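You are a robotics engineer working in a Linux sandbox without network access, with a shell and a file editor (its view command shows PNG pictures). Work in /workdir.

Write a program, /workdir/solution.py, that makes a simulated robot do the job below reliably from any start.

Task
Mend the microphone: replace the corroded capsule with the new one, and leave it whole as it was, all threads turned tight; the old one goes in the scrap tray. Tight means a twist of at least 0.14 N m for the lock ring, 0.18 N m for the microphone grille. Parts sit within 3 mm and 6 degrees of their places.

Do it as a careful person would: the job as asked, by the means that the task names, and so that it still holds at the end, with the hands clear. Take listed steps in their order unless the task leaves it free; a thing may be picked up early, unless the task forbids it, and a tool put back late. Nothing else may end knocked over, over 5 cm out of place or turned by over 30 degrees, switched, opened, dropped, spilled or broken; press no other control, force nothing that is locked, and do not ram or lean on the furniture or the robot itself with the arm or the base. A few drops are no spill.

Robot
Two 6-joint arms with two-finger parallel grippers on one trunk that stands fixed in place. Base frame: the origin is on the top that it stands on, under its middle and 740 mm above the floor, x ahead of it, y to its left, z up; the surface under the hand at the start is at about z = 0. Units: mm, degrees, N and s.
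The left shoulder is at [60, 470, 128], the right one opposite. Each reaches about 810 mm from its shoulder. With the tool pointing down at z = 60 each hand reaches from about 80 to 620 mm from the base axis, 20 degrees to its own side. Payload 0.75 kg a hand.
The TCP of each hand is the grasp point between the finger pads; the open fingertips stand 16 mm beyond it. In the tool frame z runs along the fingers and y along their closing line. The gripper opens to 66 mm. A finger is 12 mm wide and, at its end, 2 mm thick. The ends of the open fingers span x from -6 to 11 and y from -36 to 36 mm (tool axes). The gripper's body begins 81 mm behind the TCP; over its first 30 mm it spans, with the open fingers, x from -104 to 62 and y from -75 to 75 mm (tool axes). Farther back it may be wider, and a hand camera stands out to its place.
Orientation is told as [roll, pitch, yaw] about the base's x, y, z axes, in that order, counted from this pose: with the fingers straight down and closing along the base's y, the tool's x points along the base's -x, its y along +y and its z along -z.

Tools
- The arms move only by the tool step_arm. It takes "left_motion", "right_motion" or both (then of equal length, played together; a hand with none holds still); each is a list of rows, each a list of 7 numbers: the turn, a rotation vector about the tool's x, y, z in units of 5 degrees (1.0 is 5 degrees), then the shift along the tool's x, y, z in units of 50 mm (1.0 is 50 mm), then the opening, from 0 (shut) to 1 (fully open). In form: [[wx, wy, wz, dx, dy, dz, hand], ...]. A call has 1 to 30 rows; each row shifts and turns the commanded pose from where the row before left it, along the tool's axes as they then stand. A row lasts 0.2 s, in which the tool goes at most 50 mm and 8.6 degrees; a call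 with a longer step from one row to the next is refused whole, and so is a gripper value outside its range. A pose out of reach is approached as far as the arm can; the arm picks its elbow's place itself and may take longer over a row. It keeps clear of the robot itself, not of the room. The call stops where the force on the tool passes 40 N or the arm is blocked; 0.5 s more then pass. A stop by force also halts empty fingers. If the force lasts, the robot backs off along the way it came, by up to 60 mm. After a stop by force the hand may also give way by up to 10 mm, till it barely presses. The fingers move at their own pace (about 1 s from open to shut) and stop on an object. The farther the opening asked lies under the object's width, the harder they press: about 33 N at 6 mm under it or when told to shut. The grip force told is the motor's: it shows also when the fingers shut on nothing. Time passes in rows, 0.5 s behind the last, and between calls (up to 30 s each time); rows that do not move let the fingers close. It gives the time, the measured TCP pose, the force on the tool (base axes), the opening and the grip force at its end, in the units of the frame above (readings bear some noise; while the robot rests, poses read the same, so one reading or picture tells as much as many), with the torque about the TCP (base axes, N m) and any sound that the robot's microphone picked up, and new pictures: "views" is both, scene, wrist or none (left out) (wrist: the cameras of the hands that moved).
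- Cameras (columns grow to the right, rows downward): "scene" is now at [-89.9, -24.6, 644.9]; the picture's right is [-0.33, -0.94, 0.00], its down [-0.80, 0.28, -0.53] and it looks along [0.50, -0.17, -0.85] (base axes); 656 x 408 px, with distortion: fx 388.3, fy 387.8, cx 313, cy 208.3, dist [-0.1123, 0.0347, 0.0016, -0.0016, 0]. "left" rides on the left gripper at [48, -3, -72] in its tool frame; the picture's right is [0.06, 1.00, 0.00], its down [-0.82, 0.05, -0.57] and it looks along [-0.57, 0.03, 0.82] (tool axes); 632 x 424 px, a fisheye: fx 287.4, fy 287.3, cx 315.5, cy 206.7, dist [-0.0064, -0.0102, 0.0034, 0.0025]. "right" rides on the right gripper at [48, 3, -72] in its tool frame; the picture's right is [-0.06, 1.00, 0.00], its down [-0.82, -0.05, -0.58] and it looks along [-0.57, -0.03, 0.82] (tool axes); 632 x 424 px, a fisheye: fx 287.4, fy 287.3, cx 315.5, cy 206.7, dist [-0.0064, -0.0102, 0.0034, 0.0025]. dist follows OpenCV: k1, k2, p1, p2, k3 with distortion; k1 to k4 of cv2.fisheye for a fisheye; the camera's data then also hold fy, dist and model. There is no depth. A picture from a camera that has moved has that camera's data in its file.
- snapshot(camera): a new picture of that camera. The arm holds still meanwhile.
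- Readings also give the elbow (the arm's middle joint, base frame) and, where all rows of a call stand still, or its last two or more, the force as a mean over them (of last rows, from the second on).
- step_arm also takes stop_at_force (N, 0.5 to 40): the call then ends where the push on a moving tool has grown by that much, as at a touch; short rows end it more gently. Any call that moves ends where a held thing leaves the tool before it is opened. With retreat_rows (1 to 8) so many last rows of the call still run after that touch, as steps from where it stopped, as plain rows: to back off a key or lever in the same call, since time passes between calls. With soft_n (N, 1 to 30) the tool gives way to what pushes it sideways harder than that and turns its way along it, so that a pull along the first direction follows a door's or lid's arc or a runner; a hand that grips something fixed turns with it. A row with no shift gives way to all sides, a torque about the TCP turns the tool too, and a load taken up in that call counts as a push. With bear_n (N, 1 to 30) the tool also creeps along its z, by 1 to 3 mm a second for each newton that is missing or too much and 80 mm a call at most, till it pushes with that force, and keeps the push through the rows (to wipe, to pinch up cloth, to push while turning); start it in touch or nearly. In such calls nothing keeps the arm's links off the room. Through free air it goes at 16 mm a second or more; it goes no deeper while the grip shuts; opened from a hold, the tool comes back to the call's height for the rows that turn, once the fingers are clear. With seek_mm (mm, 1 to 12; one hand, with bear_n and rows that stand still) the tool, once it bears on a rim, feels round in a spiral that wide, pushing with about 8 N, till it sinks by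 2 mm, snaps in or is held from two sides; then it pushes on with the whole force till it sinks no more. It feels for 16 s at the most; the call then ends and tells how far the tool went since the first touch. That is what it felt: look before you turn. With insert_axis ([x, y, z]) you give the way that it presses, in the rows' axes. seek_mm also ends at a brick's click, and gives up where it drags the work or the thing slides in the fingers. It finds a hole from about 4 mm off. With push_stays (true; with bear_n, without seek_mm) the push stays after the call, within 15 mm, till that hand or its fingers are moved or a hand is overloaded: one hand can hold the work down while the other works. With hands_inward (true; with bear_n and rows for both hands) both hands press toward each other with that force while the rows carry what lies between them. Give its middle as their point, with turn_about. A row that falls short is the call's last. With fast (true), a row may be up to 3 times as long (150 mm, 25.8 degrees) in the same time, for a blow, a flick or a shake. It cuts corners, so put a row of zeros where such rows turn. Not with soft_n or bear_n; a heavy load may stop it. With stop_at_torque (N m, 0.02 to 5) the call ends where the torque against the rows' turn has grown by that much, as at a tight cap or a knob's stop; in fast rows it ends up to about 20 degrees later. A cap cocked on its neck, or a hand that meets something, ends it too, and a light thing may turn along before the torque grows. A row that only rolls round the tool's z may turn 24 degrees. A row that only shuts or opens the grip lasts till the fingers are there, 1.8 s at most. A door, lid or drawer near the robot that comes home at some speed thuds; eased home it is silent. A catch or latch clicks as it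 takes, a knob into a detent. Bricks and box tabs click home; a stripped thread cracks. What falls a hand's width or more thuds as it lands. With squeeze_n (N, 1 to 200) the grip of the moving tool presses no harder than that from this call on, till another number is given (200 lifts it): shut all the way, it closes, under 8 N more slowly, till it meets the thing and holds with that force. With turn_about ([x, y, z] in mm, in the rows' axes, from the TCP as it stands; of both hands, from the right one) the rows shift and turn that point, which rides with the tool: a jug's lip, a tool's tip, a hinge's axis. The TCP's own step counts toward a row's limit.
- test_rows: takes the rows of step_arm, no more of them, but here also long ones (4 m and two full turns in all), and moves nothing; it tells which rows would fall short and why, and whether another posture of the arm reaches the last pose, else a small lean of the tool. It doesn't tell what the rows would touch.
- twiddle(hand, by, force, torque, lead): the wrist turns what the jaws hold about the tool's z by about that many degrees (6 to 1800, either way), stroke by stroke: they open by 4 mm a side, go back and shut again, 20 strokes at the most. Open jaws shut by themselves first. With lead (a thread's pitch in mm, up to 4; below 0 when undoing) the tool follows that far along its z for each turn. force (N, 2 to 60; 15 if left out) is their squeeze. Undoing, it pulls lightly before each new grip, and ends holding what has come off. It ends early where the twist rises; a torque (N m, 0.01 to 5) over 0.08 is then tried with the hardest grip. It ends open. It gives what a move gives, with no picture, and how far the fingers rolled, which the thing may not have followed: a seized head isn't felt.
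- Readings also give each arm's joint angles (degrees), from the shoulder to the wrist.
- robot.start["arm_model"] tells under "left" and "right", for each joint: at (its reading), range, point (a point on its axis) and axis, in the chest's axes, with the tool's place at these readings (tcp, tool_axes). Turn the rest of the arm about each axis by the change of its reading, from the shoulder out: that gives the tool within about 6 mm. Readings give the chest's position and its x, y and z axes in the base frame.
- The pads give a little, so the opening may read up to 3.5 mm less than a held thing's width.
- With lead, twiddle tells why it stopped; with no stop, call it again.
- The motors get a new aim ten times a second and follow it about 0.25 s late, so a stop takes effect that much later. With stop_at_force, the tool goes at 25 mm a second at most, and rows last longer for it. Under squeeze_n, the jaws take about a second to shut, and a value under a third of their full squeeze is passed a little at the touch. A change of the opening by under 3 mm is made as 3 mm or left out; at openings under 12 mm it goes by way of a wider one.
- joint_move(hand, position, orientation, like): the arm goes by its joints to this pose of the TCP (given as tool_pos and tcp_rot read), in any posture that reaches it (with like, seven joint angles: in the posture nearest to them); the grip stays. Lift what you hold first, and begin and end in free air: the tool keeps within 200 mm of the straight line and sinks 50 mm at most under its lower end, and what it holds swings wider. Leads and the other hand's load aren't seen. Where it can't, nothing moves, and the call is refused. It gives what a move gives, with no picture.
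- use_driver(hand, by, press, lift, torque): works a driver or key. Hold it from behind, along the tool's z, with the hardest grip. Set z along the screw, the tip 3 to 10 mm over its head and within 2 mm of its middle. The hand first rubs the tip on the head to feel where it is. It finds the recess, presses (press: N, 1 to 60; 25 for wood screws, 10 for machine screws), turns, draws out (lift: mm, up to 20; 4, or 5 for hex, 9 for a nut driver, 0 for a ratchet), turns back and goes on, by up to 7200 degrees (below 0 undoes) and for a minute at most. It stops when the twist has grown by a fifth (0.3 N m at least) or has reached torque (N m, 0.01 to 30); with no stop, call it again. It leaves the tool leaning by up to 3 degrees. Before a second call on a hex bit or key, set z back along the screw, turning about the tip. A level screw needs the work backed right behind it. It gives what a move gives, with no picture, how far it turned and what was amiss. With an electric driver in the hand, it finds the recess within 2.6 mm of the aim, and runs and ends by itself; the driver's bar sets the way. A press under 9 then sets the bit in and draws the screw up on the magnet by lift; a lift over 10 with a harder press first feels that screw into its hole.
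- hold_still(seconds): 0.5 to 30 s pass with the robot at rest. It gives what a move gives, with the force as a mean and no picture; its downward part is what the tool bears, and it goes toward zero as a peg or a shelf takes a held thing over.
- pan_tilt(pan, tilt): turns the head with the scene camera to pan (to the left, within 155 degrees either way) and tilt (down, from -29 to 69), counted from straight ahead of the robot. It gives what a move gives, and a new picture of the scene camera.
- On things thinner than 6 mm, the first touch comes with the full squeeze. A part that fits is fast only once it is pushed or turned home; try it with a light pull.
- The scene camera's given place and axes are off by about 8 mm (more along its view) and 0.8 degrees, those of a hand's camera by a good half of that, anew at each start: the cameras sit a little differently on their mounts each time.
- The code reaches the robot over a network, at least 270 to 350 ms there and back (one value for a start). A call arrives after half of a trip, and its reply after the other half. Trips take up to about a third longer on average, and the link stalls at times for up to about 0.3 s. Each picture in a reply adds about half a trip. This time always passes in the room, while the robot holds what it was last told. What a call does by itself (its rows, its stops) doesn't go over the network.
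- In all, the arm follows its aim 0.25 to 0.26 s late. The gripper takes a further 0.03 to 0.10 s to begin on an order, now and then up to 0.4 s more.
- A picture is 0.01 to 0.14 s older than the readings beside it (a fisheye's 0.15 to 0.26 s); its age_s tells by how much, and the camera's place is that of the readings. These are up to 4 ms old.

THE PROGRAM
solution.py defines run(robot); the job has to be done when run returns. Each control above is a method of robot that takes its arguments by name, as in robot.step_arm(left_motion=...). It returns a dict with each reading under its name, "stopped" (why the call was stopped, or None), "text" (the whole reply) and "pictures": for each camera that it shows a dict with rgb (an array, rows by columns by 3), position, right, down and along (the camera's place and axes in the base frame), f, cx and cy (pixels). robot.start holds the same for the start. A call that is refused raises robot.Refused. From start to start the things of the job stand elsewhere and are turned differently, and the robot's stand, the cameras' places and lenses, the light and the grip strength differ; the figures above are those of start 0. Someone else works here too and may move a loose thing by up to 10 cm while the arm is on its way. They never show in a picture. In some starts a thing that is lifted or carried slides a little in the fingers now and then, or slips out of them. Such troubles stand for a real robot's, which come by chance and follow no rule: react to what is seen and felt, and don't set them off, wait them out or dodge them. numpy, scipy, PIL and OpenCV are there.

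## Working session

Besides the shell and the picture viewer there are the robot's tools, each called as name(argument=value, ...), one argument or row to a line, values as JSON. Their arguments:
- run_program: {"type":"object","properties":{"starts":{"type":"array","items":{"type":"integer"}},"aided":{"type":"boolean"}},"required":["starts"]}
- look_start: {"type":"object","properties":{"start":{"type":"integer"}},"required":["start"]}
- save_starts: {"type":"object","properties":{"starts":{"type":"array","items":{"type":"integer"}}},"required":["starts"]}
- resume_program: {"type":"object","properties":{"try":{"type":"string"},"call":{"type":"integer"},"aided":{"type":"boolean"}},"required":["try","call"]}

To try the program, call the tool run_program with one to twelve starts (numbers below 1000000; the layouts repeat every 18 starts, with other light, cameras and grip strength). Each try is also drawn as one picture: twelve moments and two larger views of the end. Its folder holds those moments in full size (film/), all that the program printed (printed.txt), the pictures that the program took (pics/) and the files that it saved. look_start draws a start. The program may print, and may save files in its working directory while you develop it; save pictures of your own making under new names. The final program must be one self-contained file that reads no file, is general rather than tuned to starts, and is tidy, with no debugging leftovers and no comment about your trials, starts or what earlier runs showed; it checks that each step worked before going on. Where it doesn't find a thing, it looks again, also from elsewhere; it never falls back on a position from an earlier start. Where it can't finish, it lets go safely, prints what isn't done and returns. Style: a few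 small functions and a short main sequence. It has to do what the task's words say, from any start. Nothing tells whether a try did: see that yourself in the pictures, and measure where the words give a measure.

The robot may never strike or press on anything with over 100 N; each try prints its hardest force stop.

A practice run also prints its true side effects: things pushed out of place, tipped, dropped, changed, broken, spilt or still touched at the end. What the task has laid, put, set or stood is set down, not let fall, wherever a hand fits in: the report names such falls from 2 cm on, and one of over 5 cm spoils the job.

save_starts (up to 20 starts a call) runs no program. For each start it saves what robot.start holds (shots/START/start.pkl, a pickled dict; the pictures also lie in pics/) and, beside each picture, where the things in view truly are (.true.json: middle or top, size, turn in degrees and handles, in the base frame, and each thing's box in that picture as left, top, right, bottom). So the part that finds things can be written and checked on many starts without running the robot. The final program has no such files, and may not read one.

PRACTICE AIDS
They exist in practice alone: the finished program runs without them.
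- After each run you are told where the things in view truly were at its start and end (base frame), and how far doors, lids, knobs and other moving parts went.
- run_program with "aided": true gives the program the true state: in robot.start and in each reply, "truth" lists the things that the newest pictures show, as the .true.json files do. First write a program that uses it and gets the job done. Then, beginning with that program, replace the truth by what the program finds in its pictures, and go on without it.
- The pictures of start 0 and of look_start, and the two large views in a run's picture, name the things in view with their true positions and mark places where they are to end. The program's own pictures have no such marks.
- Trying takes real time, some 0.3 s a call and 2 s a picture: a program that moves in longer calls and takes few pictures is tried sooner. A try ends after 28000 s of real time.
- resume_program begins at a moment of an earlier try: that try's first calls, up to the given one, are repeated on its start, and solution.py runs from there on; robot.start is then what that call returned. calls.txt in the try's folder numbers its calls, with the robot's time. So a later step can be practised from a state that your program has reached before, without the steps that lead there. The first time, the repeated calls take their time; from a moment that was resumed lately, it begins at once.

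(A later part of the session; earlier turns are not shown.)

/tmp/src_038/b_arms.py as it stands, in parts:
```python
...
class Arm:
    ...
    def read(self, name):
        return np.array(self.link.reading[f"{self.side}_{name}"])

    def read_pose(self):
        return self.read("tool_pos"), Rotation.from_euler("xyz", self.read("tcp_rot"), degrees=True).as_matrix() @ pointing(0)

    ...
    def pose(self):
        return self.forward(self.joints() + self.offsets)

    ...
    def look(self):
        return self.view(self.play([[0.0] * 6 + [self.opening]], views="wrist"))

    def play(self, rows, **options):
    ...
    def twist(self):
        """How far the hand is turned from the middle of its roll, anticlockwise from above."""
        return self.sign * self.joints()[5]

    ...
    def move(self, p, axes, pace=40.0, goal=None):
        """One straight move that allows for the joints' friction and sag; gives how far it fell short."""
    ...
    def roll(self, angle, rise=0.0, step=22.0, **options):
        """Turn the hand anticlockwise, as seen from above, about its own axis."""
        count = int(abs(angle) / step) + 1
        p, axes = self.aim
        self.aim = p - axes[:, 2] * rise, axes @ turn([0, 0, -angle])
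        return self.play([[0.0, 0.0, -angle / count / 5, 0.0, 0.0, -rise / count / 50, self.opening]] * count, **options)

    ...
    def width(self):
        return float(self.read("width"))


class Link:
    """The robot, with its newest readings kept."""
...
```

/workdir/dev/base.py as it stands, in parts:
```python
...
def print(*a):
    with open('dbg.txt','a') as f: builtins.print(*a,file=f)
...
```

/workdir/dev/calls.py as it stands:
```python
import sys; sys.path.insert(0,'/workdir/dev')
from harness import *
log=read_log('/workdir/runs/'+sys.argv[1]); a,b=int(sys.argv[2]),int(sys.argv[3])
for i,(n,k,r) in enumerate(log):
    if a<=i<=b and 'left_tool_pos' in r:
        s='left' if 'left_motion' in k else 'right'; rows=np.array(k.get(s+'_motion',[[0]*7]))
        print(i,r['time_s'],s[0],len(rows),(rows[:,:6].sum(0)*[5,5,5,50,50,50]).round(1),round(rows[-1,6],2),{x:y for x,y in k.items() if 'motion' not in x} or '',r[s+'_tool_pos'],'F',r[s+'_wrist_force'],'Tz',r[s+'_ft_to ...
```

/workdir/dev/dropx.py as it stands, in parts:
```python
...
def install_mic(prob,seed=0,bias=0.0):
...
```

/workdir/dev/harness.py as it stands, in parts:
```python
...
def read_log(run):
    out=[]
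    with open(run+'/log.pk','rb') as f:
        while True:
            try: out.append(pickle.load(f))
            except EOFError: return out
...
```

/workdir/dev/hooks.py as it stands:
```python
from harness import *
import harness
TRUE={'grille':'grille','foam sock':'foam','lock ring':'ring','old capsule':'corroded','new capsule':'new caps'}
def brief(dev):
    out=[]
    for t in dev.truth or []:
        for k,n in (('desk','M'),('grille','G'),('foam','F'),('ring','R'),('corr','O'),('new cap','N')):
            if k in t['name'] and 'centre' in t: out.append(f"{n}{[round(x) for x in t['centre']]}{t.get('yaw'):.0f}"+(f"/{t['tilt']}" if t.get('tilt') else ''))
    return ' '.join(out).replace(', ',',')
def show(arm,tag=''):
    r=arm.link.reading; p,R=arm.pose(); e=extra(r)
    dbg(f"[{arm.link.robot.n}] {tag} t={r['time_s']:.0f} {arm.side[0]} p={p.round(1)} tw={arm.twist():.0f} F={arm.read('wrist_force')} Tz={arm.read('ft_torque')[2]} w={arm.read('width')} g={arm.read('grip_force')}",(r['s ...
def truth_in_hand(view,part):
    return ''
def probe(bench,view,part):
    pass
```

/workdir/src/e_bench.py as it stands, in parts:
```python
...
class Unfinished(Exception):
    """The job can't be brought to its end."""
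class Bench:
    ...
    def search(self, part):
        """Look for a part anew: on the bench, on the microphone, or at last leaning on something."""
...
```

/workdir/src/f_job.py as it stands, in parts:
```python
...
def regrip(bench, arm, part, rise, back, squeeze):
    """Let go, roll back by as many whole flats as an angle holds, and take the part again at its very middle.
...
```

```bash
cd /workdir; for s in 2006 2009; do echo == $s; awk '/^DROP lock/{p=1} p' runs/045_start$s/dbg.txt | grep -v "^      \[\|   mic \|setback t" | cut -c1-150 | head -34; done; grep "R\[" runs/045_start2009/dbg.txt | tail -4 | cut -c1-150;  grep "R\[" runs/045_start2006/dbg.txt | tail -2 | cut -c1-150
```

```text
== 2006
DROP lock ring [296.38  -9.84 172.15] aside 5.5
SETBACK injected
fixtures [292.  -8.   0.] 0.78351945 [ 276. -184.    0.] 0.89291537
   blob [100. 368.   0.] 0.22684473
   rest lock ring 0.34 0.43 0.74 0.42 0.76 0.42
REST lock ring 193 3 near [100. 368.] est 0.76 [ 91.06 378.99  11.25] [-0. -1.  0.] true ([289.0, -10.0, 138.0], 28)
   inspect lock ring [100. 368.   0.] -> 0.76 [ 91.07 386.49  11.25] [-0. -1.  0.]
CARRY old capsule right -15 [292.  -8. 109.] [0. 0. 1.] -> [ 276. -184.    4.] [0. 0. 1.]
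   mounted old capsule 0 likeness -0.0 edges 0.31 [-0.97  0.56 -1.94]
   mounted old capsule 8 likeness -0.01 edges 0.36 [-1.    0.58 10.09]
   mounted old capsule 16 likeness -0.01 edges 0.37 [-1.01  0.59 10.08]
SETBACK the old capsule isn't on the microphone
fixtures [292.  -8.   0.] 0.73333365 [ 272. -184.    0.] 0.9004071
   blob [ 324. -132.    0.] 0.16070095
   rest old capsule -0.19 -0.03 -0.14 -0.25 -0.13 -0.24
REST old capsule 216 3 near [ 324. -132.] est -0.03 [ 303.74 -136.72   24.24] [ 0.  0. -1.] true ([288.0, -9.0, 127.0], 0)
   inspect old capsule [ 324. -132.    0.] -> -0.03 [ 303.74 -136.72   42.49] [ 0.  0. -1.]
   mounted old capsule 0 likeness 0.1 edges 0.28 [-2.55  1.33 -6.71]
   mounted old capsule 8 likeness 0.1 edges 0.27 [-2.71  1.41  6.07]
   mounted old capsule 16 likeness 0.12 edges 0.28 [ 0.1  -0.05 20.81]
fixtures [292.  -8.   0.] 0.8099139 [ 268. -184.    0.] 0.83736575
   blob [ 332. -136.    0.] 0.11962569
   rest old capsule -0.19 0.07 -0.16 -0.18 -0.16 -0.13
REST old capsule 250 3 near [ 332. -136.] est 0.07 [ 306.04 -130.94   12.88] [ 0.  0. -1.] true ([288.0, -9.0, 127.0], 0)
   inspect old capsule [ 332. -136.    0.] -> 0.07 [ 306.04 -130.94   31.13] [ 0.  0. -1.]
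   blob [ 376. -240.    0.] 0.08622026
   blob [284. 100.   0.] 0.07433429
   blob [352. 204.   0.] 0.059808433
   mounted old capsule 0 likeness 0.1 edges 0.26 [-2.68  1.35 -6.08]
   mounted old capsule 8 likeness 0.09 edges 0.27 [-2.81  1.41  6.16]
   mounted old capsule 16 likeness 0.1 edges 0.29 [ 0.17 -0.09 20.31]
[259] stroked t=496 r p=[291.4  -8.3 146.7] tw=90 F=[2.3 5.2 5.1] Tz=0.02 w=38.4 g=2.4  
   mounted old capsule 0 likeness 0.18 edges 0.35 [ 0.06  0.11 -0.96]
   mounted old capsule 8 likeness 0.23 edges 0.32 [ 0.41  0.73 13.11]
== 2009
DROP lock ring [207.09   1.69 196.2 ] aside 4.1
SETBACK injected
fixtures [212.   8.   0.] 0.84924436 [ 244. -188.    0.] 0.8631167
   blob [ 208. -156.    0.] 0.2030631
   rest lock ring -0.14 -0.13 -0.25 -0.26 -0.27 -0.27
REST lock ring 178 3 near [ 208. -156.] est -0.13 [ 225.54 -144.77    2.68] [ 0.  0. -1.] true ([205.0, 3.0, 140.0], 44)
   inspect lock ring [ 208. -156.    0.] -> -0.13 [ 225.54 -144.77   10.18] [ 0.  0. -1.]
   mounted lock ring 0 likeness 0.73 edges 0.32 [1.47 0.62 1.01]
   mounted lock ring 8 likeness 0.62 edges 0.34 [-0.67 -0.28 13.11]
   mounted lock ring 16 likeness 0.61 edges 0.4 [ 0.28  0.12 15.6 ]
fixtures [212.   8.   0.] 0.901933 [ 248. -188.    0.] 0.80197906
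   blob [208. 228.   0.] 0.109493434
   rest lock ring -0.23 -0.18 -0.22 -0.25 -0.23 -0.26
REST lock ring 214 3 near [208. 228.] est -0.18 [201.62 197.18  14.36] [ 0.  0. -1.] true ([205.0, 3.0, 140.0], 44)
   inspect lock ring [208. 228.   0.] -> -0.18 [201.62 197.18  21.86] [ 0.  0. -1.]
   blob [184. 176.   0.] 0.07768613
   blob [-80. 124.   0.] 0.07156052
   blob [356. 376.   0.] 0.06672406
   mounted lock ring 0 likeness 0.62 edges 0.24 [0.57 0.25 1.9 ]
   mounted lock ring 8 likeness 0.52 edges 0.44 [-0.17 -0.08 14.54]
   mounted lock ring 16 likeness 0.57 edges 0.4 [ 0.16  0.07 16.4 ]
   mounted lock ring 0 likeness 0.97 edges 0.34 [ 0.22 -0.45 -7.46]
   mounted lock ring 8 likeness 1.04 edges 0.29 [ 0.36 -0.75  6.43]
   mounted lock ring 16 likeness 1.01 edges 0.27 [-0.01  0.02 12.17]
fixtures [212.   8.   0.] 0.882574 [ 244. -188.    0.] 0.86584777
   blob [ 204. -156.    0.] 0.1679908
   rest lock ring -0.13 -0.08 -0.25 -0.26 -0.27 -0.27
REST lock ring 250 3 near [ 204. -156.] est -0.08 [ 178.73 -174.8     1.81] [ 0.  0. -1.] true ([207.0, 7.0, 138.0], 29)
   inspect lock ring [ 204. -156.    0.] -> -0.08 [ 178.73 -174.8     9.31] [ 0.  0. -1.]
   mounted lock ring 0 likeness 0.83 edges 0.34 [-1.12 -0.52  4.95]
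   mounted lock ring 8 likeness 0.83 edges 0.35 [-1.11 -0.51  4.95]
   mounted lock ring 16 likeness 0.97 edges 0.3 [-1.63 -0.75 18.65]
fixtures [212.   8.   0.] 0.9130438 [ 248. -188.    0.] 0.80166346
   blob [208. 224.   0.] 0.12143026
      [292] 336_left M[209,9,60]-80 N[195,172,29]-92 F[279,173,24]-61 R[207,7,138]71/29 G[106,130,34]-27 O[209,8,127]-79
      [296] 340_left M[209,9,60]-80 N[195,172,29]-92 F[279,173,24]-61 R[207,7,138]71/29 G[106,130,34]-27 O[209,8,127]-79
      [300] 345_left M[209,9,60]-80 N[195,172,29]-92 F[279,173,24]-61 R[207,7,138]71/29 G[106,130,34]-27 O[209,8,127]-79
      [304] 349_left M[209,9,60]-80 N[195,172,29]-92 F[279,173,24]-61 R[207,7,138]71/29 G[106,130,34]-27 O[209,8,127]-79
      [316] 362_right M[288,-9,60]-115 N[132,38,18]-101 F[132,-164,15]-94 R[289,-9,138]65/29 G[154,-65,34]-55 O[288,-8,127]-113
      [319] 365_right M[288,-9,60]-115 N[132,38,18]-101 F[132,-164,15]-94 R[289,-9,138]65/29 G[154,-65,34]-55 O[288,-8,127]-113
```

```bash
cd /workdir; for s in 2003 2008; do echo == $s; awk '/^DROP grille/{p=1} /^CARRY foam/{p=0} p' runs/045_start$s/dbg.txt | grep -v "setback t" | sed 's/ N\[[^ ]*//; s/ O\[[^ ]*//; s/ R\[[^ ]*//; s/ F\[[^ ]*//' | cut -c1-150 | head -38; done
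```

```text
== 2003
DROP grille [160.36  -2.86 203.71] aside 5.7
SETBACK injected
      [75] 095_right M[171,-5,60]-60 G[171,-5,137]169
fixtures [164.  -4.   0.] 0.8623537 [ 272. -196.    0.] 0.9269117
   blob [136. 144.   0.] 0.18169397
      [87] 111_left M[171,-5,60]-60 G[171,-5,137]169
      [91] 116_left M[171,-5,60]-60 G[171,-5,137]169
      [95] 120_left M[171,-5,60]-60 G[171,-5,137]169
   rest grille -0.06 -0.06 -0.15 -0.18 -0.10 -0.17
REST grille 95 3 near [136. 144.] est -0.06 [111.27 167.47  34.85] [ 0.  0. -1.] true ([171.0, -5.0, 137.0], 0)
   inspect grille [136. 144.   0.] -> -0.06 [111.27 167.47  68.85] [ 0.  0. -1.]
      [99] 125_right M[171,-5,60]-60 G[171,-5,137]169
   mic [165.32  -4.76] moved [ 1.32 -0.76] 0.6
   mounted grille 0 likeness 0.53 edges 0.51 [ 0.23 -0.06  4.37]
CARRY grille right 0 [165.32  -4.76 100.  ] [0. 0. 1.] -> [ 132. -148.    0.] [0. 0. 1.]
      [101] 127_right M[171,-5,60]-60 G[171,-5,137]169
   mic [165.41  -4.93] moved [ 0.09 -0.16] 0.66
   mounted grille 0 likeness 0.52 edges 0.52 [ 0.2  -0.05  4.41]
      [109] 136_right M[171,-5,60]-60 G[171,-5,137]169
   mic [166.21  -6.06] moved [ 0.8  -1.14] 0.58
[121] closed on grille t=232 r p=[166.1  -5.4 134.3] tw=-150 F=[0.1 2.  1.8] Tz=0.0 w=51.1 g=18.8  
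[124] unscrewed t=238 r p=[181.  -13.8 135.6] tw=3 F=[ 0.3 -8.   0.4] Tz=-0.13 w=25.2 g=0.0 stopped in row 7 (right hand): the held thing left the too
      [127] 156_right M[217,-6,68]-8/9 G[222,-17,145]-144/9
   mic [179.88  -3.85] moved [13.68  2.22] 0.03
SETBACK the microphone isn't where it was
fixtures [208.   0.   0.] 0.7277342 [ 280. -196.    0.] 0.8731013
CARRY grille left 0 [208.   0. 100.] [0. 0. 1.] -> [280.  152.    8.5] [0. 0. 1.]
      [142] 173_left M[212,3,60]-8 G[212,3,137]-133
   mic [206.9   2.4] moved [-1.1  2.4] 0.65
   mounted grille 0 likeness 0.73 edges 0.46 [0.23 0.1  4.1 ]
      [151] 183_left M[212,3,60]-8 G[212,3,137]-133
   mic [206.23   2.23] moved [-0.67 -0.18] 0.72
[154] closed on grille t=290 l p=[206.5   2.5 132.5] tw=-149 F=[ 0.1 -5.1  0.4] Tz=0.04 w=51.1 g=18.0  
[157] unscrewed t=296 l p=[199.8   4.5 134.6] tw=-4 F=[-2.1  2.   1.3] Tz=-0.08 w=31.4 g=0.5 stopped in row 7 (left hand): the held thing left the too
      [160] 193_left M[173,-2,68]33/8 G[169,8,144]-114/8
   mic [193.87  -1.95] moved [-12.37  -4.17] 0.02
SETBACK the microphone isn't where it was
fixtures [172. -12.   0.] 0.8400092 [ 272. -196.    0.] 0.93059456
== 2008
DROP grille [319.15  53.35 204.27] aside 0.7
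SETBACK injected
      [70] 089_left M[311,53,60]-55 G[311,53,137]176
fixtures [320.  52.   0.] 0.86256945 [ 164. -124.    0.] 0.9442421
   blob [ 40. 356.   0.] 0.20518789
      [81] 103_left M[311,53,60]-55 G[311,53,137]176
      [83] 106_left M[311,53,60]-55 G[311,53,137]176
      [86] 109_left M[311,53,60]-55 G[311,53,137]176
   rest grille 0.23 0.03 0.33 0.14 0.31 0.11
REST grille 86 3 near [ 40. 356.] est 0.33 [ 44.33 385.33  25.3 ] [ 0.77 -0.64  0.  ] true ([311.0, 53.0, 137.0], 0)
   inspect grille [ 40. 356.   0.] -> 0.33 [ 18.29 407.19  25.3 ] [ 0.77 -0.64  0.  ]
      [89] 113_left M[311,53,60]-55 G[311,53,137]176
   mic [319.88  53.19] moved [-0.12  1.19] 0.61
   mounted grille 0 likeness 0.58 edges 0.42 [0.19 0.09 3.6 ]
CARRY grille left 0 [319.88  53.19 100.  ] [0. 0. 1.] -> [180.   8.   0.] [0. 0. 1.]
      [90] 114_left M[311,53,60]-55 G[311,53,137]176
   mic [319.9   53.26] moved [0.02 0.07] 0.62
   mounted grille 0 likeness 0.51 edges 0.42 [0.21 0.11 3.28]
      [99] 124_left M[311,53,60]-55 G[311,53,137]176
   mic [318.8   53.18] moved [-1.1  -0.08] 0.7
[108] closed on grille t=214 l p=[319.5  53.5 134.1] tw=-150 F=[-2.7  4.4  0.1] Tz=-0.04 w=50.9 g=17.2  
[111] unscrewed t=220 l p=[314.5  57.2 133.2] tw=-28 F=[-3.3  6.1  0.7] Tz=-0.07 w=35.5 g=1.3 stopped in row 5 (left hand): the held thing left the to
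      [114] 141_left M[284,42,66]-23/6 G[279,49,143]174/6
   mic [314.05  47.68] moved [-4.75 -5.5 ] 0.05
SETBACK the microphone isn't where it was
fixtures [296.  36.   0.] 0.8652982 [ 164. -124.    0.] 0.94947827
CARRY grille left 0 [296.  36. 100.] [0. 0. 1.] -> [160.  92.   0.] [0. 0. 1.]
      [130] 159_left M[286,36,60]-24 G[286,36,137]172
   mic [295.31  36.35] moved [-0.69  0.35] 0.62
   mounted grille 0 likeness 0.73 edges 0.47 [0.06 0.04 3.76]
      [139] 169_left M[286,36,60]-24 G[286,36,137]172
   mic [294.18  36.01] moved [-1.13 -0.34] 0.71
[142] closed on grille t=273 l p=[294.6  36.5 135.1] tw=-147 F=[-2.8  5.6  0.2] Tz=0.0 w=50.5 g=17.1  
[145] unscrewed t=280 l p=[294.7  36.5 133.9] tw=166 F=[-1.4  1.7  0.7] Tz=0.0 w=49.9 g=7.1  
      [148] 180_left M[286,36,60]-24 G[286,36,137]120
   mic [294.09  36.49] moved [-0.09  0.48] 0.72
[155] closed on grille t=295 l p=[294.4  37.1 133.7] tw=-163 F=[-0.2  1.9  0.3] Tz=0.0 w=50.1 g=4.5  
[157] unscrewed t=301 l p=[294.4  37.2 131.2] tw=165 F=[ 2.4 -1.6  1.9] Tz=-0.02 w=50.1 g=4.6  
```

```bash
cd /workdir; python dev/calls.py 045_start2003 101 127 | cut -c1-190; python dev/calls.py 045_start2008 98 112 | cut -c1-190
```

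```text
101 207.4 r 1 [0. 0. 0. 0. 0. 0.] 1.0 {'views': 'wrist'} [165.3, 3.0, 197.0] F [2.1, 10.1, 2.2] Tz 0.05 w 65.9 0.1  ['127_right.png']
102 208.8 r 1 [-0.1 -0.5  0.1  1.8 -0.9  6.8] 1.0  [166.4, 0.2, 190.5] F [2.4, 10.2, 1.6] Tz 0.0 w 65.9 0.0  
103 210.0 r 2 [ 0.4 -0.2 -0.1  0.1  0.8 14. ] 1.0  [167.4, 0.9, 178.3] F [2.8, 9.5, 1.7] Tz 0.03 w 65.9 0.2  
104 211.4 r 3 [-0.3  1.1  0.   0.4  1.5 23.1] 1.0  [166.4, 0.8, 163.8] F [0.6, 2.9, 1.3] Tz 0.05 w 65.9 0.0  
105 212.6 r 2 [ 0.1  0.2 -0.   0.4 -0.4 15.3] 1.0  [166.0, 1.4, 151.8] F [0.6, 0.7, 2.0] Tz 0.0 w 65.9 0.1  
106 213.8 r 2 [-0.   0.4  0.   0.8 -0.5 15.5] 1.0  [165.9, 0.7, 136.1] F [0.1, 0.4, 2.8] Tz -0.01 w 65.9 0.0  
107 214.9 r 1 [0. 0. 0. 0. 0. 0.] 1.0  [165.9, 0.5, 135.4] F [-0.1, 0.2, 2.4] Tz 0.04 w 65.9 0.1  
108 217.1 r 7 [  0.   0. 150.   0.   0.   0.] 1.0  [165.4, 0.4, 134.8] F [-0.6, -1.1, 0.9] Tz 0.02 w 65.9 0.0  
109 218.1 r 1 [0. 0. 0. 0. 0. 0.] 1.0 {'views': 'wrist'} [165.4, 0.3, 134.6] F [0.7, -0.9, 0.4] Tz -0.04 w 65.9 0.0  ['136_right.png']
110 219.4 r 1 [-0.3  0.5  0.2  0.6  2.2 -7.5] 1.0  [165.2, -0.5, 135.7] F [-2.0, -5.7, -1.8] Tz 0.02 w 65.9 0.0  
111 220.4 r 1 [-0.2  0.  -0.  -0.4  1.2  2.5] 1.0  [165.8, 0.3, 135.9] F [-0.8, -3.0, -0.7] Tz -0.04 w 65.9 0.1  
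112 221.4 r 1 [ 0.1 -0.3  0.2 -1.5 -0.2  0.6] 1.0  [166.4, 1.0, 135.4] F [2.0, 3.3, 1.7] Tz -0.03 w 65.9 0.1  
113 222.4 r 1 [ 0.  -0.2 -0.1 -0.7 -0.2 -1.7] 1.0  [166.9, -1.5, 135.3] F [-1.6, -4.7, -1.3] Tz 0.01 w 65.9 0.0  
114 223.4 r 1 [-0.   0.8  0.1  3.3  0.8  0.1] 1.0  [166.5, 0.7, 135.3] F [-0.6, -1.9, 0.8] Tz 0.02 w 65.9 0.0  
115 224.7 r 1 [ 0.1 -0.6 -0.2 -2.7 -0.6 -0.6] 1.0  [167.9, -0.1, 135.3] F [0.2, -0.2, -0.1] Tz -0.01 w 65.9 0.1  
116 225.7 r 1 [-0.1 -0.1 -0.   1.5 -0.6  0.4] 1.0  [167.6, -0.4, 135.3] F [-2.2, -5.3, -1.9] Tz -0.01 w 65.9 0.0  
117 226.8 r 1 [ 0.1  0.2 -0.1  0.7 -0.6 -0.1] 1.0  [167.6, -0.3, 135.4] F [-0.3, -5.3, -1.5] Tz -0.01 w 65.9 0.0  
118 227.8 r 1 [ 0.  -0.  -0.1 -0.  -0.7  0.1] 1.0  [165.8, 0.4, 135.6] F [-1.4, -4.5, -1.2] Tz -0.01 w 65.9 0.0  
119 228.8 r 1 [ 0.1 -0.  -0.  -2.   0.9  0.3] 1.0  [165.9, -0.0, 135.6] F [-0.7, -1.5, -0.1] Tz 0.0 w 65.9 0.1  
120 229.9 r 1 [-0.3  0.1 -0.1  0.2  0.9  0.2] 1.0  [167.1, -0.3, 135.7] F [-0.7, -2.9, -1.1] Tz 0.02 w 65.9 0.0  
121 231.5 r 1 [0. 0. 0. 0. 0. 0.] 0.0 {'squeeze_n': 20} [166.7, 0.6, 135.7] F [0.1, 2.0, 1.8] Tz 0.0 w 51.1 18.8  
122 232.5 r 1 [ 0.3 -0.1 -0.1  0.4 -1.   4.7] 0.0  [166.7, 0.7, 135.6] F [1.2, 3.3, 8.8] Tz 0.01 w 51.1 18.7  
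123 235.0 r 6 [  0.   0. -50.   0.   0.   0.] 0.0  [158.4, 2.5, 134.8] F [-3.0, 0.3, 3.3] Tz -0.46 w 49.2 18.4  
124 238.2 r 17 [   0.     0.  -268.8    0.     0.     0. ] 0.0 {'squeeze_n': 6} [181.8, -7.8, 136.9] F [0.3, -8.0, 0.4] Tz -0.13 w 25.2 0.0 ['stopped in row 7 (right hand): the held thing le
125 239.8 r 1 [0. 0. 0. 0. 0. 0.] 1.0  [189.8, -9.2, 136.3] F [4.3, -1.5, -1.3] Tz -0.12 w 65.9 0.0  
126 242.1 r 7 [  0.   0. 150.   0.   0.   0.] 1.0  [159.7, 4.6, 144.3] F [-2.0, 10.8, 10.2] Tz 0.35 w 65.9 0.0  
127 243.1 r 1 [0. 0. 0. 0. 0. 0.] 1.0 {'views': 'wrist'} [159.7, 4.5, 144.4] F [-1.6, 10.2, 8.6] Tz 0.29 w 65.9 0.1  ['156_right.png']
98 202.7 l 7 [  0.   0. 150.   0.   0.   0.] 1.0  [315.0, 59.8, 132.0] F [0.1, -0.4, 1.8] Tz -0.02 w 66.0 0.1  
99 203.8 l 1 [0. 0. 0. 0. 0. 0.] 1.0 {'views': 'wrist'} [315.0, 59.8, 131.8] F [0.3, -0.3, 1.2] Tz -0.01 w 66.0 0.2  ['124_left.png']
100 205.2 l 1 [ -0.7   1.2  -0.2  -0.3   2.1 -12.9] 1.0  [314.8, 59.8, 133.6] F [-0.4, 1.7, -3.4] Tz -0.02 w 66.0 0.0  
101 206.2 l 1 [-0.  -0.1  0.2 -1.8  0.1  3.3] 1.0  [314.8, 58.8, 134.0] F [4.8, -7.1, 1.4] Tz -0.01 w 66.0 0.0  
102 207.3 l 1 [ 0.1  0.   0.2 -0.8 -0.2 -0.3] 1.0  [314.1, 59.3, 131.4] F [5.8, -8.3, 1.3] Tz 0.02 w 66.0 0.1  
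103 208.3 l 1 [-0.3  0.5  0.   1.4  1.2 -6.6] 1.0  [313.4, 58.4, 134.4] F [0.2, 0.0, -3.2] Tz 0.02 w 66.0 0.1  
104 209.4 l 1 [ 0.3 -0.2 -0.2 -1.4 -2.   4.3] 1.0  [312.5, 58.9, 134.9] F [3.7, -7.2, 0.4] Tz 0.04 w 66.0 0.1  
105 210.4 l 1 [ 0.3 -0.9 -0.   2.7  0.5  5.1] 1.0  [313.3, 58.9, 137.8] F [-4.6, 6.7, -1.9] Tz 0.02 w 66.0 0.0  
106 211.4 l 1 [ 0.5 -0.4 -0.1 -1.  -0.9  5.6] 1.0  [313.9, 59.2, 136.7] F [0.4, -0.6, 2.2] Tz -0.01 w 66.0 0.1  
107 212.5 l 1 [-0.2 -0.2 -0.1  0.2  1.  -0.4] 1.0  [314.1, 59.2, 134.7] F [-2.7, 3.9, -0.4] Tz 0.01 w 66.0 0.0  
108 214.3 l 1 [0. 0. 0. 0. 0. 0.] 0.0 {'squeeze_n': 20} [314.3, 59.4, 134.6] F [-2.7, 4.4, 0.1] Tz -0.04 w 50.9 17.2  
109 215.3 l 1 [ 0.  -0.1 -0.1 -0.7 -1.2  1.1] 0.0  [314.3, 59.4, 134.5] F [0.9, -1.5, 3.4] Tz -0.01 w 50.9 17.2  
110 217.9 l 6 [  0.   0. -50.   0.   0.   0.] 0.0  [324.5, 65.9, 132.9] F [2.0, 2.3, 4.1] Tz -0.09 w 47.1 18.3  
111 220.5 l 17 [   0.     0.  -266.8    0.     0.     0. ] 0.0 {'squeeze_n': 6} [309.3, 63.1, 133.9] F [-3.3, 6.1, 0.7] Tz -0.07 w 35.5 1.3 ['stopped in row 5 (left hand): the held thing lef
112 221.9 l 1 [0. 0. 0. 0. 0. 0.] 1.0  [301.6, 58.9, 133.9] F [-4.4, 3.6, -1.2] Tz -0.03 w 66.0 0.0  
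```

```bash
cd /workdir; grep -h -A1 "unscrewed\|pulled" runs/045_start2002/dbg.txt | grep -o "G\[[^ ]*\|pulled.*p=[^t]*" | head -7 | tr '\n' ' '; echo; python dev/calls.py 045_start2008 94 98 | cut -c1-150;  awk '/^DROP lock/{p=1} /^CARRY old/{p=0} p' runs/045_start2003/dbg.txt | grep "closed\|unscrewed\|pulled\|R\[" | sed 's/ [NOGF]\[[^ ]*//g' | cut -c1-130 | tail -14
cat > solution.py <<'E'
import sys; sys.path.insert(0,'/workdir/dev')
import dropx, live
from live import *
dropx.install_mic(0.4,1,2.0)
_un=live.unscrew
def un(bench,arm,part):
    d=arm.link.robot
    if d.n<90: return _un(bench,arm,part)
    def tell(tag):
        arm.look(); print(tag,arm.pose()[0].round(1),round(arm.twist()),arm.read('wrist_force'),arm.read('ft_torque')[2],arm.width(),brief(d).split(' N')[0],[(t['centre'],t['yaw']) for t in d.truth if 'grille' in t['name']])
    regrip(bench,arm,part,3,0,part.squeeze); tell('gripped')
    for a in (4,4,4,-4,-4,-4,-4,-4,-4,4,4,4):
        arm.roll(a); tell(f'roll {a}')
    p,axes=arm.pose(); arm.move(p+UP*14,axes,4.0); tell('pulled')
    raise Unfinished('x')
live.unscrew=un; live.withdraw=lambda b:None
def run(robot): live.run(robot,'045_start2008',96)
E
```

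```text
G[218,-63,135]-144 G[218,-63,136]-174 G[218,-63,137]156 pulled, foot at -0.6 t=137 r p=[211.  -61.4 148.1]  G[115,-164,102]-37 G[115,-163,34]-37 G[115,-163,34]-37 
94 196.8 l 3 [ 0.1  1.3  0.1 -2.   0.2 23.7] 1.0  [315.2, 58.7, 165.4] F [0.2, -0.2, 1.1] Tz 0.02 w 66.0 0.1  
95 198.2 l 3 [-0.   0.2 -0.4 -0.2 -0.  16.2] 1.0  [315.3, 58.5, 150.2] F [0.7, -1.5, 2.2] Tz -0.03 w 66.0 0.0  
96 199.5 l 2 [-0.   0.1 -0.   0.1  0.2 15. ] 1.0  [314.4, 59.8, 134.8] F [0.5, -1.2, 2.5] Tz 0.0 w 66.0 0.0  
97 200.5 l 1 [0. 0. 0. 0. 0. 0.] 1.0  [314.5, 59.8, 134.6] F [-0.3, -0.4, 2.5] Tz -0.02 w 66.0 0.2  
98 202.7 l 7 [  0.   0. 150.   0.   0.   0.] 1.0  [315.0, 59.8, 132.0] F [0.1, -0.4, 1.8] Tz -0.02 w 66.0 0.1  
      [447] 499_right M[177,-10,60]34 R[177,-10,122]128
[450] closed on lock ring t=838 r p=[172.5 -10.7 129.7] tw=-148 F=[1.1 5.7 0.9] Tz=0.01 w=35.5 g=8.3  
[452] unscrewed t=844 r p=[172.3 -10.6 129.4] tw=166 F=[0.9 4.  4.3] Tz=0.03 w=35.1 g=6.9  
      [455] 507_right M[177,-10,60]34 R[178,-10,122]86
[458] closed on lock ring t=854 r p=[172.4 -10.7 132. ] tw=-148 F=[-0.5  1.   0.9] Tz=0.01 w=35.5 g=4.0  
[460] unscrewed t=860 r p=[171.8 -10.6 131. ] tw=166 F=[0.  3.9 4.4] Tz=-0.02 w=35.1 g=7.0  
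      [463] 516_right M[177,-10,60]34 R[177,-10,122]43
[468] closed on lock ring t=873 r p=[172.5 -11.8 133.5] tw=-148 F=[-0.3 -1.   0. ] Tz=-0.01 w=35.5 g=4.2  
[470] unscrewed t=879 r p=[171.5 -10.7 131.1] tw=166 F=[1.7 5.8 2.4] Tz=0.03 w=35.1 g=3.5  
[471] closed on lock ring t=880 r p=[171.5 -10.8 131.1] tw=166 F=[0.4 5.4 0.5] Tz=0.02 w=34.8 g=22.2  
      [473] 526_right M[177,-10,60]34 R[177,-11,133]-2/1
[473] pulled, foot at -1.0 t=883 r p=[171.6 -11.6 141.9] tw=166 F=[ 1.3  1.4 -2.9] Tz=0.02 w=34.8 g=21.8  
      [480] 534_right M[177,-10,60]34 R[145,-208,76]-168/1
      [487] 541_right M[177,-10,60]34 R[146,-209,7]-168
```

resume_program(
  try="045_start2008",
  call=96,
  aided=true,
)

```text
start 2008: the program ran to its end; ended at 254 s after 36 calls; force stops 0; side effects: mic grille is still touched; picture: runs/046_start2008/film.png
truly, at the start (base frame, mm): desk microphone middle [311.0, 53.0, 60.0], turned -55.0 degrees; new capsule middle [113.0, 211.0, 18.0], turned -158.0 degrees; microphone grille middle [311.0, 53.0, 134.0], turned -55.0 degrees; scrap tray top [161.0, -126.0, 4.0], turned -86.0 degrees; microphone board middle [235.0, 270.0, 11.0], turned -90.0 degrees; scrap tray middle [161.0, -126.0, 15.0], turned -86.0 degrees; microphone leaflet middle [534.0, 18.0, 133.0], turned -86.0 degrees; blue plug middle [399.0, 346.0, 15.0], turned 49.0 degrees; blue plug middle [437.0, 346.0, 15.0], turned 42.0 degrees; red plug middle [471.0, 346.0, 15.0], turned 42.0 degrees; red plug middle [509.0, 346.0, 15.0], turned 76.0 degrees; teal t-shirt middle [472.0, -303.0, 44.0], its own corners (two of the hem, then the upper outer ends) [[378.0, -310.0, 4.0], [482.0, -284.0, 2.0], [391.0, -431.0, 12.0], [403.0, -243.0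, 1.0]], the middle of its top edge [582.0, -334.0, 4.0], 12% lying open; blue patch lead middle [418.0, 443.0, 11.0]; orange plug middle [543.0, 346.0, 15.0], turned 54.0 degrees; short lead board middle [490.0, 410.0, 5.0], turned -90.0 degrees; orange plug middle [581.0, 346.0, 15.0], turned 153.0 degrees
truly, at the end (base frame, mm): desk microphone middle [311.0, 53.0, 60.0], turned -55.0 degrees; new capsule middle [113.0, 211.0, 18.0], turned -158.0 degrees; microphone grille middle [311.0, 52.0, 152.0], turned 174.0 degrees; scrap tray top [161.0, -126.0, 4.0], turned -86.0 degrees; microphone leaflet middle [534.0, 18.0, 133.0], turned -86.0 degrees; scrap tray middle [161.0, -126.0, 15.0], turned -86.0 degrees; microphone board middle [235.0, 270.0, 11.0], turned -90.0 degrees; teal t-shirt middle [472.0, -303.0, 44.0], its own corners (two of the hem, then the upper outer ends) [[378.0, -310.0, 4.0], [482.0, -284.0, 2.0], [391.0, -431.0, 12.0], [403.0, -243.0, 1.0]], the middle of its top edge [582.0, -334.0, 4.0], 12% lying open; blue plug middle [399.0, 346.0, 15.0], turned 49.0 degrees; blue plug middle [437.0, 346.0, 15.0], turned 42.0 degrees; red plug middle [471.0, 346.0, 15.0], turned 42.0 degrees; red plug middle [509.0, 346.0, 15.0], turned 76.0 degrees; orange plug middle [543.0, 346.0, 15.0], turned 54.0 degrees; short lead board middle [490.0, 410.0, 5.0], turned -90.0 degrees; blue patch lead middle [418.0, 443.0, 11.0]
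gripped [319.9  52.4 138.2] -1 [ 4.  -6.2  6.5] -0.03 51.1 M[311,53,60]-55 [([311.0, 52.0, 137.0], 176.0)]
roll 4 [319.8  52.4 138.3] 3 [ 1.9 -2.9  2.8] -0.02 51.1 M[311,53,60]-55 [([311.0, 52.0, 137.0], 179.0)]
roll 4 [319.9  52.5 138.2] 7 [ 2.1 -4.9  4.6] 0.02 51.1 M[311,53,60]-55 [([311.0, 53.0, 137.0], -177.0)]
roll 4 [319.9  52.5 138.3] 11 [ 2.6 -2.   2.7] -0.01 51.1 M[311,53,60]-55 [([311.0, 52.0, 137.0], -173.0)]
roll -4 [319.7  52.6 138.3] 8 [ 1.7 -3.8  3. ] 0.02 51.1 M[311,53,60]-55 [([311.0, 53.0, 137.0], -176.0)]
roll -4 [319.5  52.7 138.3] 4 [0.2 0.4 0.3] -0.02 51.1 M[311,53,60]-55 [([311.0, 53.0, 137.0], 180.0)]
roll -4 [319.4  52.9 138.3] 0 [-2.4  3.2  0.7] 0.01 51.1 M[311,53,60]-55 [([311.0, 53.0, 137.0], 176.0)]
roll -4 [319.6  52.7 138.3] -4 [ 2.1 -3.5  3.6] 0.04 51.1 M[311,53,60]-55 [([311.0, 53.0, 137.0], 172.0)]
roll -4 [319.6  52.6 138.3] -8 [-2.   4.6  0.3] 0.04 51.1 M[311,53,60]-55 [([311.0, 53.0, 137.0], 168.0)]
roll -4 [319.5  52.6 138.3] -12 [-1.9  4.3  0.4] 0.04 51.1 M[311,53,60]-55 [([311.0, 53.0, 137.0], 164.0)]
roll 4 [319.5  52.6 138.3] -9 [1.  0.3 1.9] -0.06 51.1 M[311,53,60]-55 [([311.0, 53.0, 137.0], 167.0)]
roll 4 [319.6  52.6 138.3] -5 [ 1.  -0.4  1.7] -0.03 51.1 M[311,53,60]-55 [([311.0, 53.0, 137.0], 171.0)]
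roll 4 [319.7  52.7 138.3] -2 [ 1.  -0.9  2.1] -0.1 51.1 M[311,53,60]-55 [([311.0, 53.0, 137.0], 174.0)]
pulled [319.7  51.8 153.3] -2 [ 5.  -8.6 -0.7] 0.02 51.1 M[311,53,60]-55 [([311.0, 52.0, 152.0], 174.0)]
Not done: x
```

```bash
cd /workdir; cat > solution.py <<'E'
import sys; sys.path.insert(0,'/workdir/dev')
from live import *
def run(robot):
    link=Link(robot); link.reading=fat(read_log('/workdir/runs/040_start2000')[0][2]); arm=Arm(link,'left'); arm.opening=0.0
    link.reading=robot.start; arm.aim=arm.read_pose()
    def tell(tag):
        r=arm.play([[0.]*7],views='wrist')
        print(tag,r['left_tool_pos'],r['left_tcp_rot'],arm.read('wrist_force'),arm.read('ft_torque')[2],arm.width(),[(t['centre'],t['yaw'],t['tilt']) for t in r['truth'] if 'grille' in t['name'] or 'desk' in t['name']])
    tell(0)
    for k in range(6): arm.roll(8.33,step=10); tell(k+1)
E
```

```text
(no output)
```

resume_program(
  try="045_start2008",
  call=109,
  aided=true,
)

```text
start 2008: the program ran to its end; ended at 232 s after 13 calls; force stops 0; side effects: mic grille is still touched; picture: runs/047_start2008/film.png
truly, at the start (base frame, mm): desk microphone middle [311.0, 53.0, 60.0], turned -55.0 degrees; new capsule middle [113.0, 211.0, 18.0], turned -158.0 degrees; microphone grille middle [311.0, 53.0, 134.0], turned -55.0 degrees; scrap tray top [161.0, -126.0, 4.0], turned -86.0 degrees; microphone board middle [235.0, 270.0, 11.0], turned -90.0 degrees; scrap tray middle [161.0, -126.0, 15.0], turned -86.0 degrees; microphone leaflet middle [534.0, 18.0, 133.0], turned -86.0 degrees; blue plug middle [399.0, 346.0, 15.0], turned 49.0 degrees; blue plug middle [437.0, 346.0, 15.0], turned 42.0 degrees; red plug middle [471.0, 346.0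, 15.0], turned 42.0 degrees; red plug middle [509.0, 346.0, 15.0], turned 76.0 degrees; teal t-shirt middle [472.0, -303.0, 44.0], its own corners (two of the hem, then the upper outer ends) [[378.0, -310.0, 4.0], [482.0, -284.0, 2.0], [391.0, -431.0, 12.0], [403.0, -243.0, 1.0]], the middle of its top edge [582.0, -334.0, 4.0], 12% lying open; blue patch lead middle [418.0, 443.0, 11.0]; orange plug middle [543.0, 346.0, 15.0], turned 54.0 degrees; short lead board middle [490.0, 410.0, 5.0], turned -90.0 degrees; orange plug middle [581.0, 346.0, 15.0], turned 153.0 degrees
truly, at the end (base frame, mm): desk microphone middle [311.0, 54.0, 60.0], turned -53.0 degrees; new capsule middle [113.0, 211.0, 18.0], turned -158.0 degrees; microphone grille middle [311.0, 54.0, 137.0], turned 179.0 degrees; scrap tray top [161.0, -126.0, 4.0], turned -86.0 degrees; microphone leaflet middle [534.0, 18.0, 133.0], turned -86.0 degrees; microphone board middle [235.0, 270.0, 11.0], turned -90.0 degrees; scrap tray middle [161.0, -126.0, 15.0], turned -86.0 degrees; blue plug middle [399.0, 346.0, 15.0], turned 49.0 degrees; blue plug middle [437.0, 346.0, 15.0], turned 42.0 degrees; teal t-shirt middle [472.0, -303.0, 44.0], its own corners (two of the hem, then the upper outer ends) [[378.0, -310.0, 4.0], [482.0, -284.0, 2.0], [391.0, -431.0, 12.0], [403.0, -243.0, 1.0]], the middle of its top edge [582.0, -334.0, 4.0], 12% lying open; red plug middle [471.0, 346.0, 15.0], turned 42.0 degrees; red plug middle [509.0, 346.0, 15.0], turned 76.0 degrees; orange plug middle [543.0, 346.0, 15.0], turned 54.0 degrees; short lead board middle [490.0, 410.0, 5.0], turned -90.0 degrees; blue patch lead middle [418.0, 443.0, 11.0]; red patch lead middle [490.0, 442.0, 11.0]
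0 [314.4, 59.4, 134.1] [-0.4, -2.7, 152.0] [ 0.  -0.6  3.5] 0.0 50.9 [([311.0, 53.0, 60.0], -55.0, 0), ([311.0, 53.0, 137.0], 175.0, 0)]
1 [314.8, 59.5, 133.8] [-0.7, -2.6, 160.2] [ 1.5 -3.5  4.5] -0.09 49.9 [([311.0, 53.0, 60.0], -55.0, 0), ([311.0, 53.0, 137.0], 178.0, 0)]
2 [314.6, 59.3, 133.7] [-1.0, -2.4, 166.2] [ 2.6 -2.3  4.3] -0.36 49.6 [([311.0, 53.0, 60.0], -55.0, 0), ([311.0, 53.0, 137.0], 178.0, 0)]
3 [315.1, 59.3, 133.6] [-1.2, -2.2, 174.2] [ 1.4 -1.6  2. ] -0.43 50.7 [([311.0, 53.0, 60.0], -55.0, 0), ([311.0, 53.0, 137.0], 178.0, 0)]
4 [319.0, 60.4, 133.2] [-1.3, -1.7, -175.3] [ 4.2 -4.7  3.6] -0.18 49.8 [([311.0, 53.0, 60.0], -55.0, 0), ([311.0, 53.0, 137.0], 178.0, 0)]
5 [321.7, 62.3, 133.1] [-1.6, -1.3, -168.0] [ 4.1 -1.4  1.6] -0.34 49.4 [([311.0, 54.0, 60.0], -54.0, 0), ([311.0, 54.0, 137.0], 179.0, 0)]
6 [325.5, 66.3, 132.7] [-2.2, -0.9, -156.4] [ 7.1 -3.9  6. ] 0.04 46.4 [([311.0, 54.0, 60.0], -53.0, 0), ([311.0, 54.0, 137.0], 179.0, 0)]
```

```bash
cd /workdir; python - <<'E'
s=open('solution.py').read()
s=s.replace("    for k in range(6): arm.roll(8.33,step=10); tell(k+1)\n","""    p,axes=arm.pose()
    for k in range(3): arm.roll(0,5.0); tell('up')
    arm.roll(0,-15.0); tell('down')
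    for k in range(3): arm.roll(8.33,step=10); tell(k+1)
    for k in range(3): arm.roll(0,5.0); tell('up')
""")
open('solution.py','w').write(s)
E
```

```text
(no output)
```

resume_program(
  try="045_start2008",
  call=109,
  aided=true,
)

```text
start 2008: the program ran to its end; ended at 240 s after 21 calls; force stops 0; side effects: mic grille is still touched; picture: runs/048_start2008/film.png
truly, at the start (base frame, mm): desk microphone middle [311.0, 53.0, 60.0], turned -55.0 degrees; new capsule middle [113.0, 211.0, 18.0], turned -158.0 degrees; microphone grille middle [311.0, 53.0, 134.0], turned -55.0 degrees; scrap tray top [161.0, -126.0, 4.0], turned -86.0 degrees; microphone board middle [235.0, 270.0, 11.0], turned -90.0 degrees; scrap tray middle [161.0, -126.0, 15.0], turned -86.0 degrees; microphone leaflet middle [534.0, 18.0, 133.0], turned -86.0 degrees; blue plug middle [399.0, 346.0, 15.0], turned 49.0 degrees; blue plug middle [437.0, 346.0, 15.0], turned 42.0 degrees; red plug middle [471.0, 346.0, 15.0], turned 42.0 degrees; red plug middle [509.0, 346.0, 15.0], turned 76.0 degrees; teal t-shirt middle [472.0, -303.0, 44.0], its own corners (two of the hem, then the upper outer ends) [[378.0, -310.0, 4.0], [482.0, -284.0, 2.0], [391.0, -431.0, 12.0], [403.0, -243.0, 1.0]], the middle of its top edge [582.0, -334.0, 4.0], 12% lying open; blue patch lead middle [418.0, 443.0, 11.0]; orange plug middle [543.0, 346.0, 15.0], turned 54.0 degrees; short lead board middle [490.0, 410.0, 5.0], turned -90.0 degrees; orange plug middle [581.0, 346.0, 15.0], turned 153.0 degrees
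truly, at the end (base frame, mm): desk microphone middle [311.0, 54.0, 60.0], turned -53.0 degrees; new capsule middle [113.0, 211.0, 18.0], turned -158.0 degrees; microphone grille middle [310.0, 54.0, 147.0], turned -180.0 degrees; scrap tray top [161.0, -126.0, 4.0], turned -86.0 degrees; microphone leaflet middle [534.0, 18.0, 133.0], turned -86.0 degrees; microphone board middle [235.0, 270.0, 11.0], turned -90.0 degrees; scrap tray middle [161.0, -126.0, 15.0], turned -86.0 degrees; blue plug middle [399.0, 346.0, 15.0], turned 49.0 degrees; teal t-shirt middle [472.0, -303.0, 44.0], its own corners (two of the hem, then the upper outer ends) [[378.0, -310.0, 4.0], [482.0, -284.0, 2.0], [391.0, -431.0, 12.0], [403.0, -243.0, 1.0]], the middle of its top edge [582.0, -334.0, 4.0], 12% lying open; blue plug middle [437.0, 346.0, 15.0], turned 42.0 degrees; red plug middle [471.0, 346.0, 15.0], turned 42.0 degrees; red plug middle [509.0, 346.0, 15.0], turned 76.0 degrees; orange plug middle [543.0, 346.0, 15.0], turned 54.0 degrees; short lead board middle [490.0, 410.0, 5.0], turned -90.0 degrees; blue patch lead middle [418.0, 443.0, 11.0]; red patch lead middle [490.0, 442.0, 11.0]
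0 [314.4, 59.4, 134.1] [-0.4, -2.7, 152.0] [ 0.  -0.6  3.5] 0.0 50.9 [([311.0, 53.0, 60.0], -55.0, 0), ([311.0, 53.0, 137.0], 175.0, 0)]
up [314.1, 59.8, 134.4] [-0.4, -2.9, 152.1] [-1.2  1.9 -2.6] -0.01 50.9 [([311.0, 53.0, 60.0], -55.0, 0), ([311.0, 53.0, 137.0], 175.0, 0)]
up [313.4, 60.5, 137.5] [-0.6, -3.2, 152.0] [-2.3  4.5 -4. ] -0.03 50.9 [([311.0, 53.0, 60.0], -55.0, 0), ([310.0, 54.0, 140.0], 175.0, 1)]
up [313.2, 61.0, 142.1] [-0.7, -3.5, 152.0] [-3.3  5.  -2.4] 0.0 50.9 [([311.0, 53.0, 60.0], -55.0, 0), ([309.0, 55.0, 145.0], 175.0, 1)]
down [314.1, 59.5, 134.4] [-0.3, -2.8, 152.1] [ 2.8 -3.4  8.3] -0.01 50.5 [([311.0, 53.0, 60.0], -55.0, 0), ([311.0, 53.0, 137.0], 173.0, 0)]
1 [314.8, 59.4, 133.3] [-0.6, -2.6, 160.0] [ 0.5 -2.2  3.4] -0.08 49.8 [([311.0, 53.0, 60.0], -55.0, 0), ([311.0, 53.0, 137.0], 177.0, 0)]
2 [314.2, 59.5, 133.1] [-1.0, -2.5, 165.6] [ 0.4 -0.7  3.2] -0.52 49.6 [([311.0, 53.0, 60.0], -55.0, 0), ([311.0, 53.0, 137.0], 177.0, 0)]
3 [314.7, 59.4, 133.0] [-1.4, -2.2, 174.2] [-0.3  1.5  1. ] -0.47 50.9 [([311.0, 53.0, 60.0], -54.0, 0), ([311.0, 53.0, 137.0], 177.0, 0)]
up [314.4, 61.1, 134.2] [-1.9, -2.7, 177.0] [-2.8  4.  -3.2] -0.02 50.9 [([311.0, 54.0, 60.0], -53.0, 0), ([310.0, 55.0, 138.0], -180.0, 0)]
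up [313.9, 61.0, 138.6] [-2.0, -2.9, 177.0] [-2.8  5.9 -2.5] -0.01 50.9 [([311.0, 54.0, 60.0], -53.0, 0), ([310.0, 55.0, 142.0], -180.0, 0)]
up [313.9, 60.9, 143.2] [-2.1, -2.9, 177.0] [-3.3  5.8 -2.7] -0.01 50.9 [([311.0, 54.0, 60.0], -53.0, 0), ([310.0, 54.0, 147.0], -180.0, 0)]
```

```bash
cd /workdir; python - <<'E'
import re,glob,numpy as np
from collections import defaultdict
D=defaultdict(list); U=defaultdict(list)
for f in sorted(glob.glob('runs/03[3-8]_*/dbg.txt')+glob.glob('runs/04[05]_*/dbg.txt')):
    name=None; last=None; tz=[]
    for l in open(f):
        if l.startswith('CARRY'):
            name=l.split()[1]; last=None; tz=[]
        m=re.search(r'\] screwed (\d+)',l)
        if m: last=int(m[1])
        if '] tighten' in l and last: D[name].append(last); last=None
        m=re.search(r'\] unscrewed .*p=\[(.*?)\] tw=(\S+) .*Tz=(\S+) w=(\S+)',l)
        if m: tz.append((float(m[3]),float(m[4]),int(m[2])))
        if '] pulled' in l: U[name].append((len(tz),tz[-1][0],tz[-1][1],float(re.search(r'at (\S+)',l)[1])))
for k in D: print(k,sorted(D[k]))
for k,v in U.items():
    v=np.array(v); print(k,len(v),'strokes',np.bincount(v[:,0].astype(int)),'Tz',np.percentile(v[:,1],[0,5,50,95,100]),'w',np.percentile(v[:,2],[0,5,50,95,100]),'raised',np.percentile(v[:,3],[0,50,95,100]))
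E
```

```text
lock [1060, 1065, 1066, 1067, 1067, 1068, 1068, 1068, 1068, 1068, 1069, 1069, 1069, 1069, 1070, 1070, 1070, 1071, 1074, 1075, 1078, 1081, 1082, 1083, 1083, 1086, 1087, 1105, 1113, 1118, 1125, 1127, 1130]
grille [1059, 1061, 1063, 1064, 1064, 1066, 1071, 1072, 1074, 1076, 1077, 1077, 1078, 1078, 1079, 1079, 1079, 1079, 1080, 1080, 1081, 1081, 1082, 1084, 1086, 1088, 1105, 1125, 1125, 1129, 1141]
grille 61 strokes [ 0  0  0  0 61] Tz [-0.06 -0.04 -0.02  0.02  0.05] w [49.9 49.9 50.2 51.7 51.8] raised [-2.4 -1.  -0.3  0.1]
lock 54 strokes [ 0  0  0  0 54] Tz [-0.07   -0.0435 -0.01    0.03    0.04  ] w [35.1  35.1  35.3  37.77 38.1 ] raised [-2.5  -1.1  -0.33  0.1 ]
```

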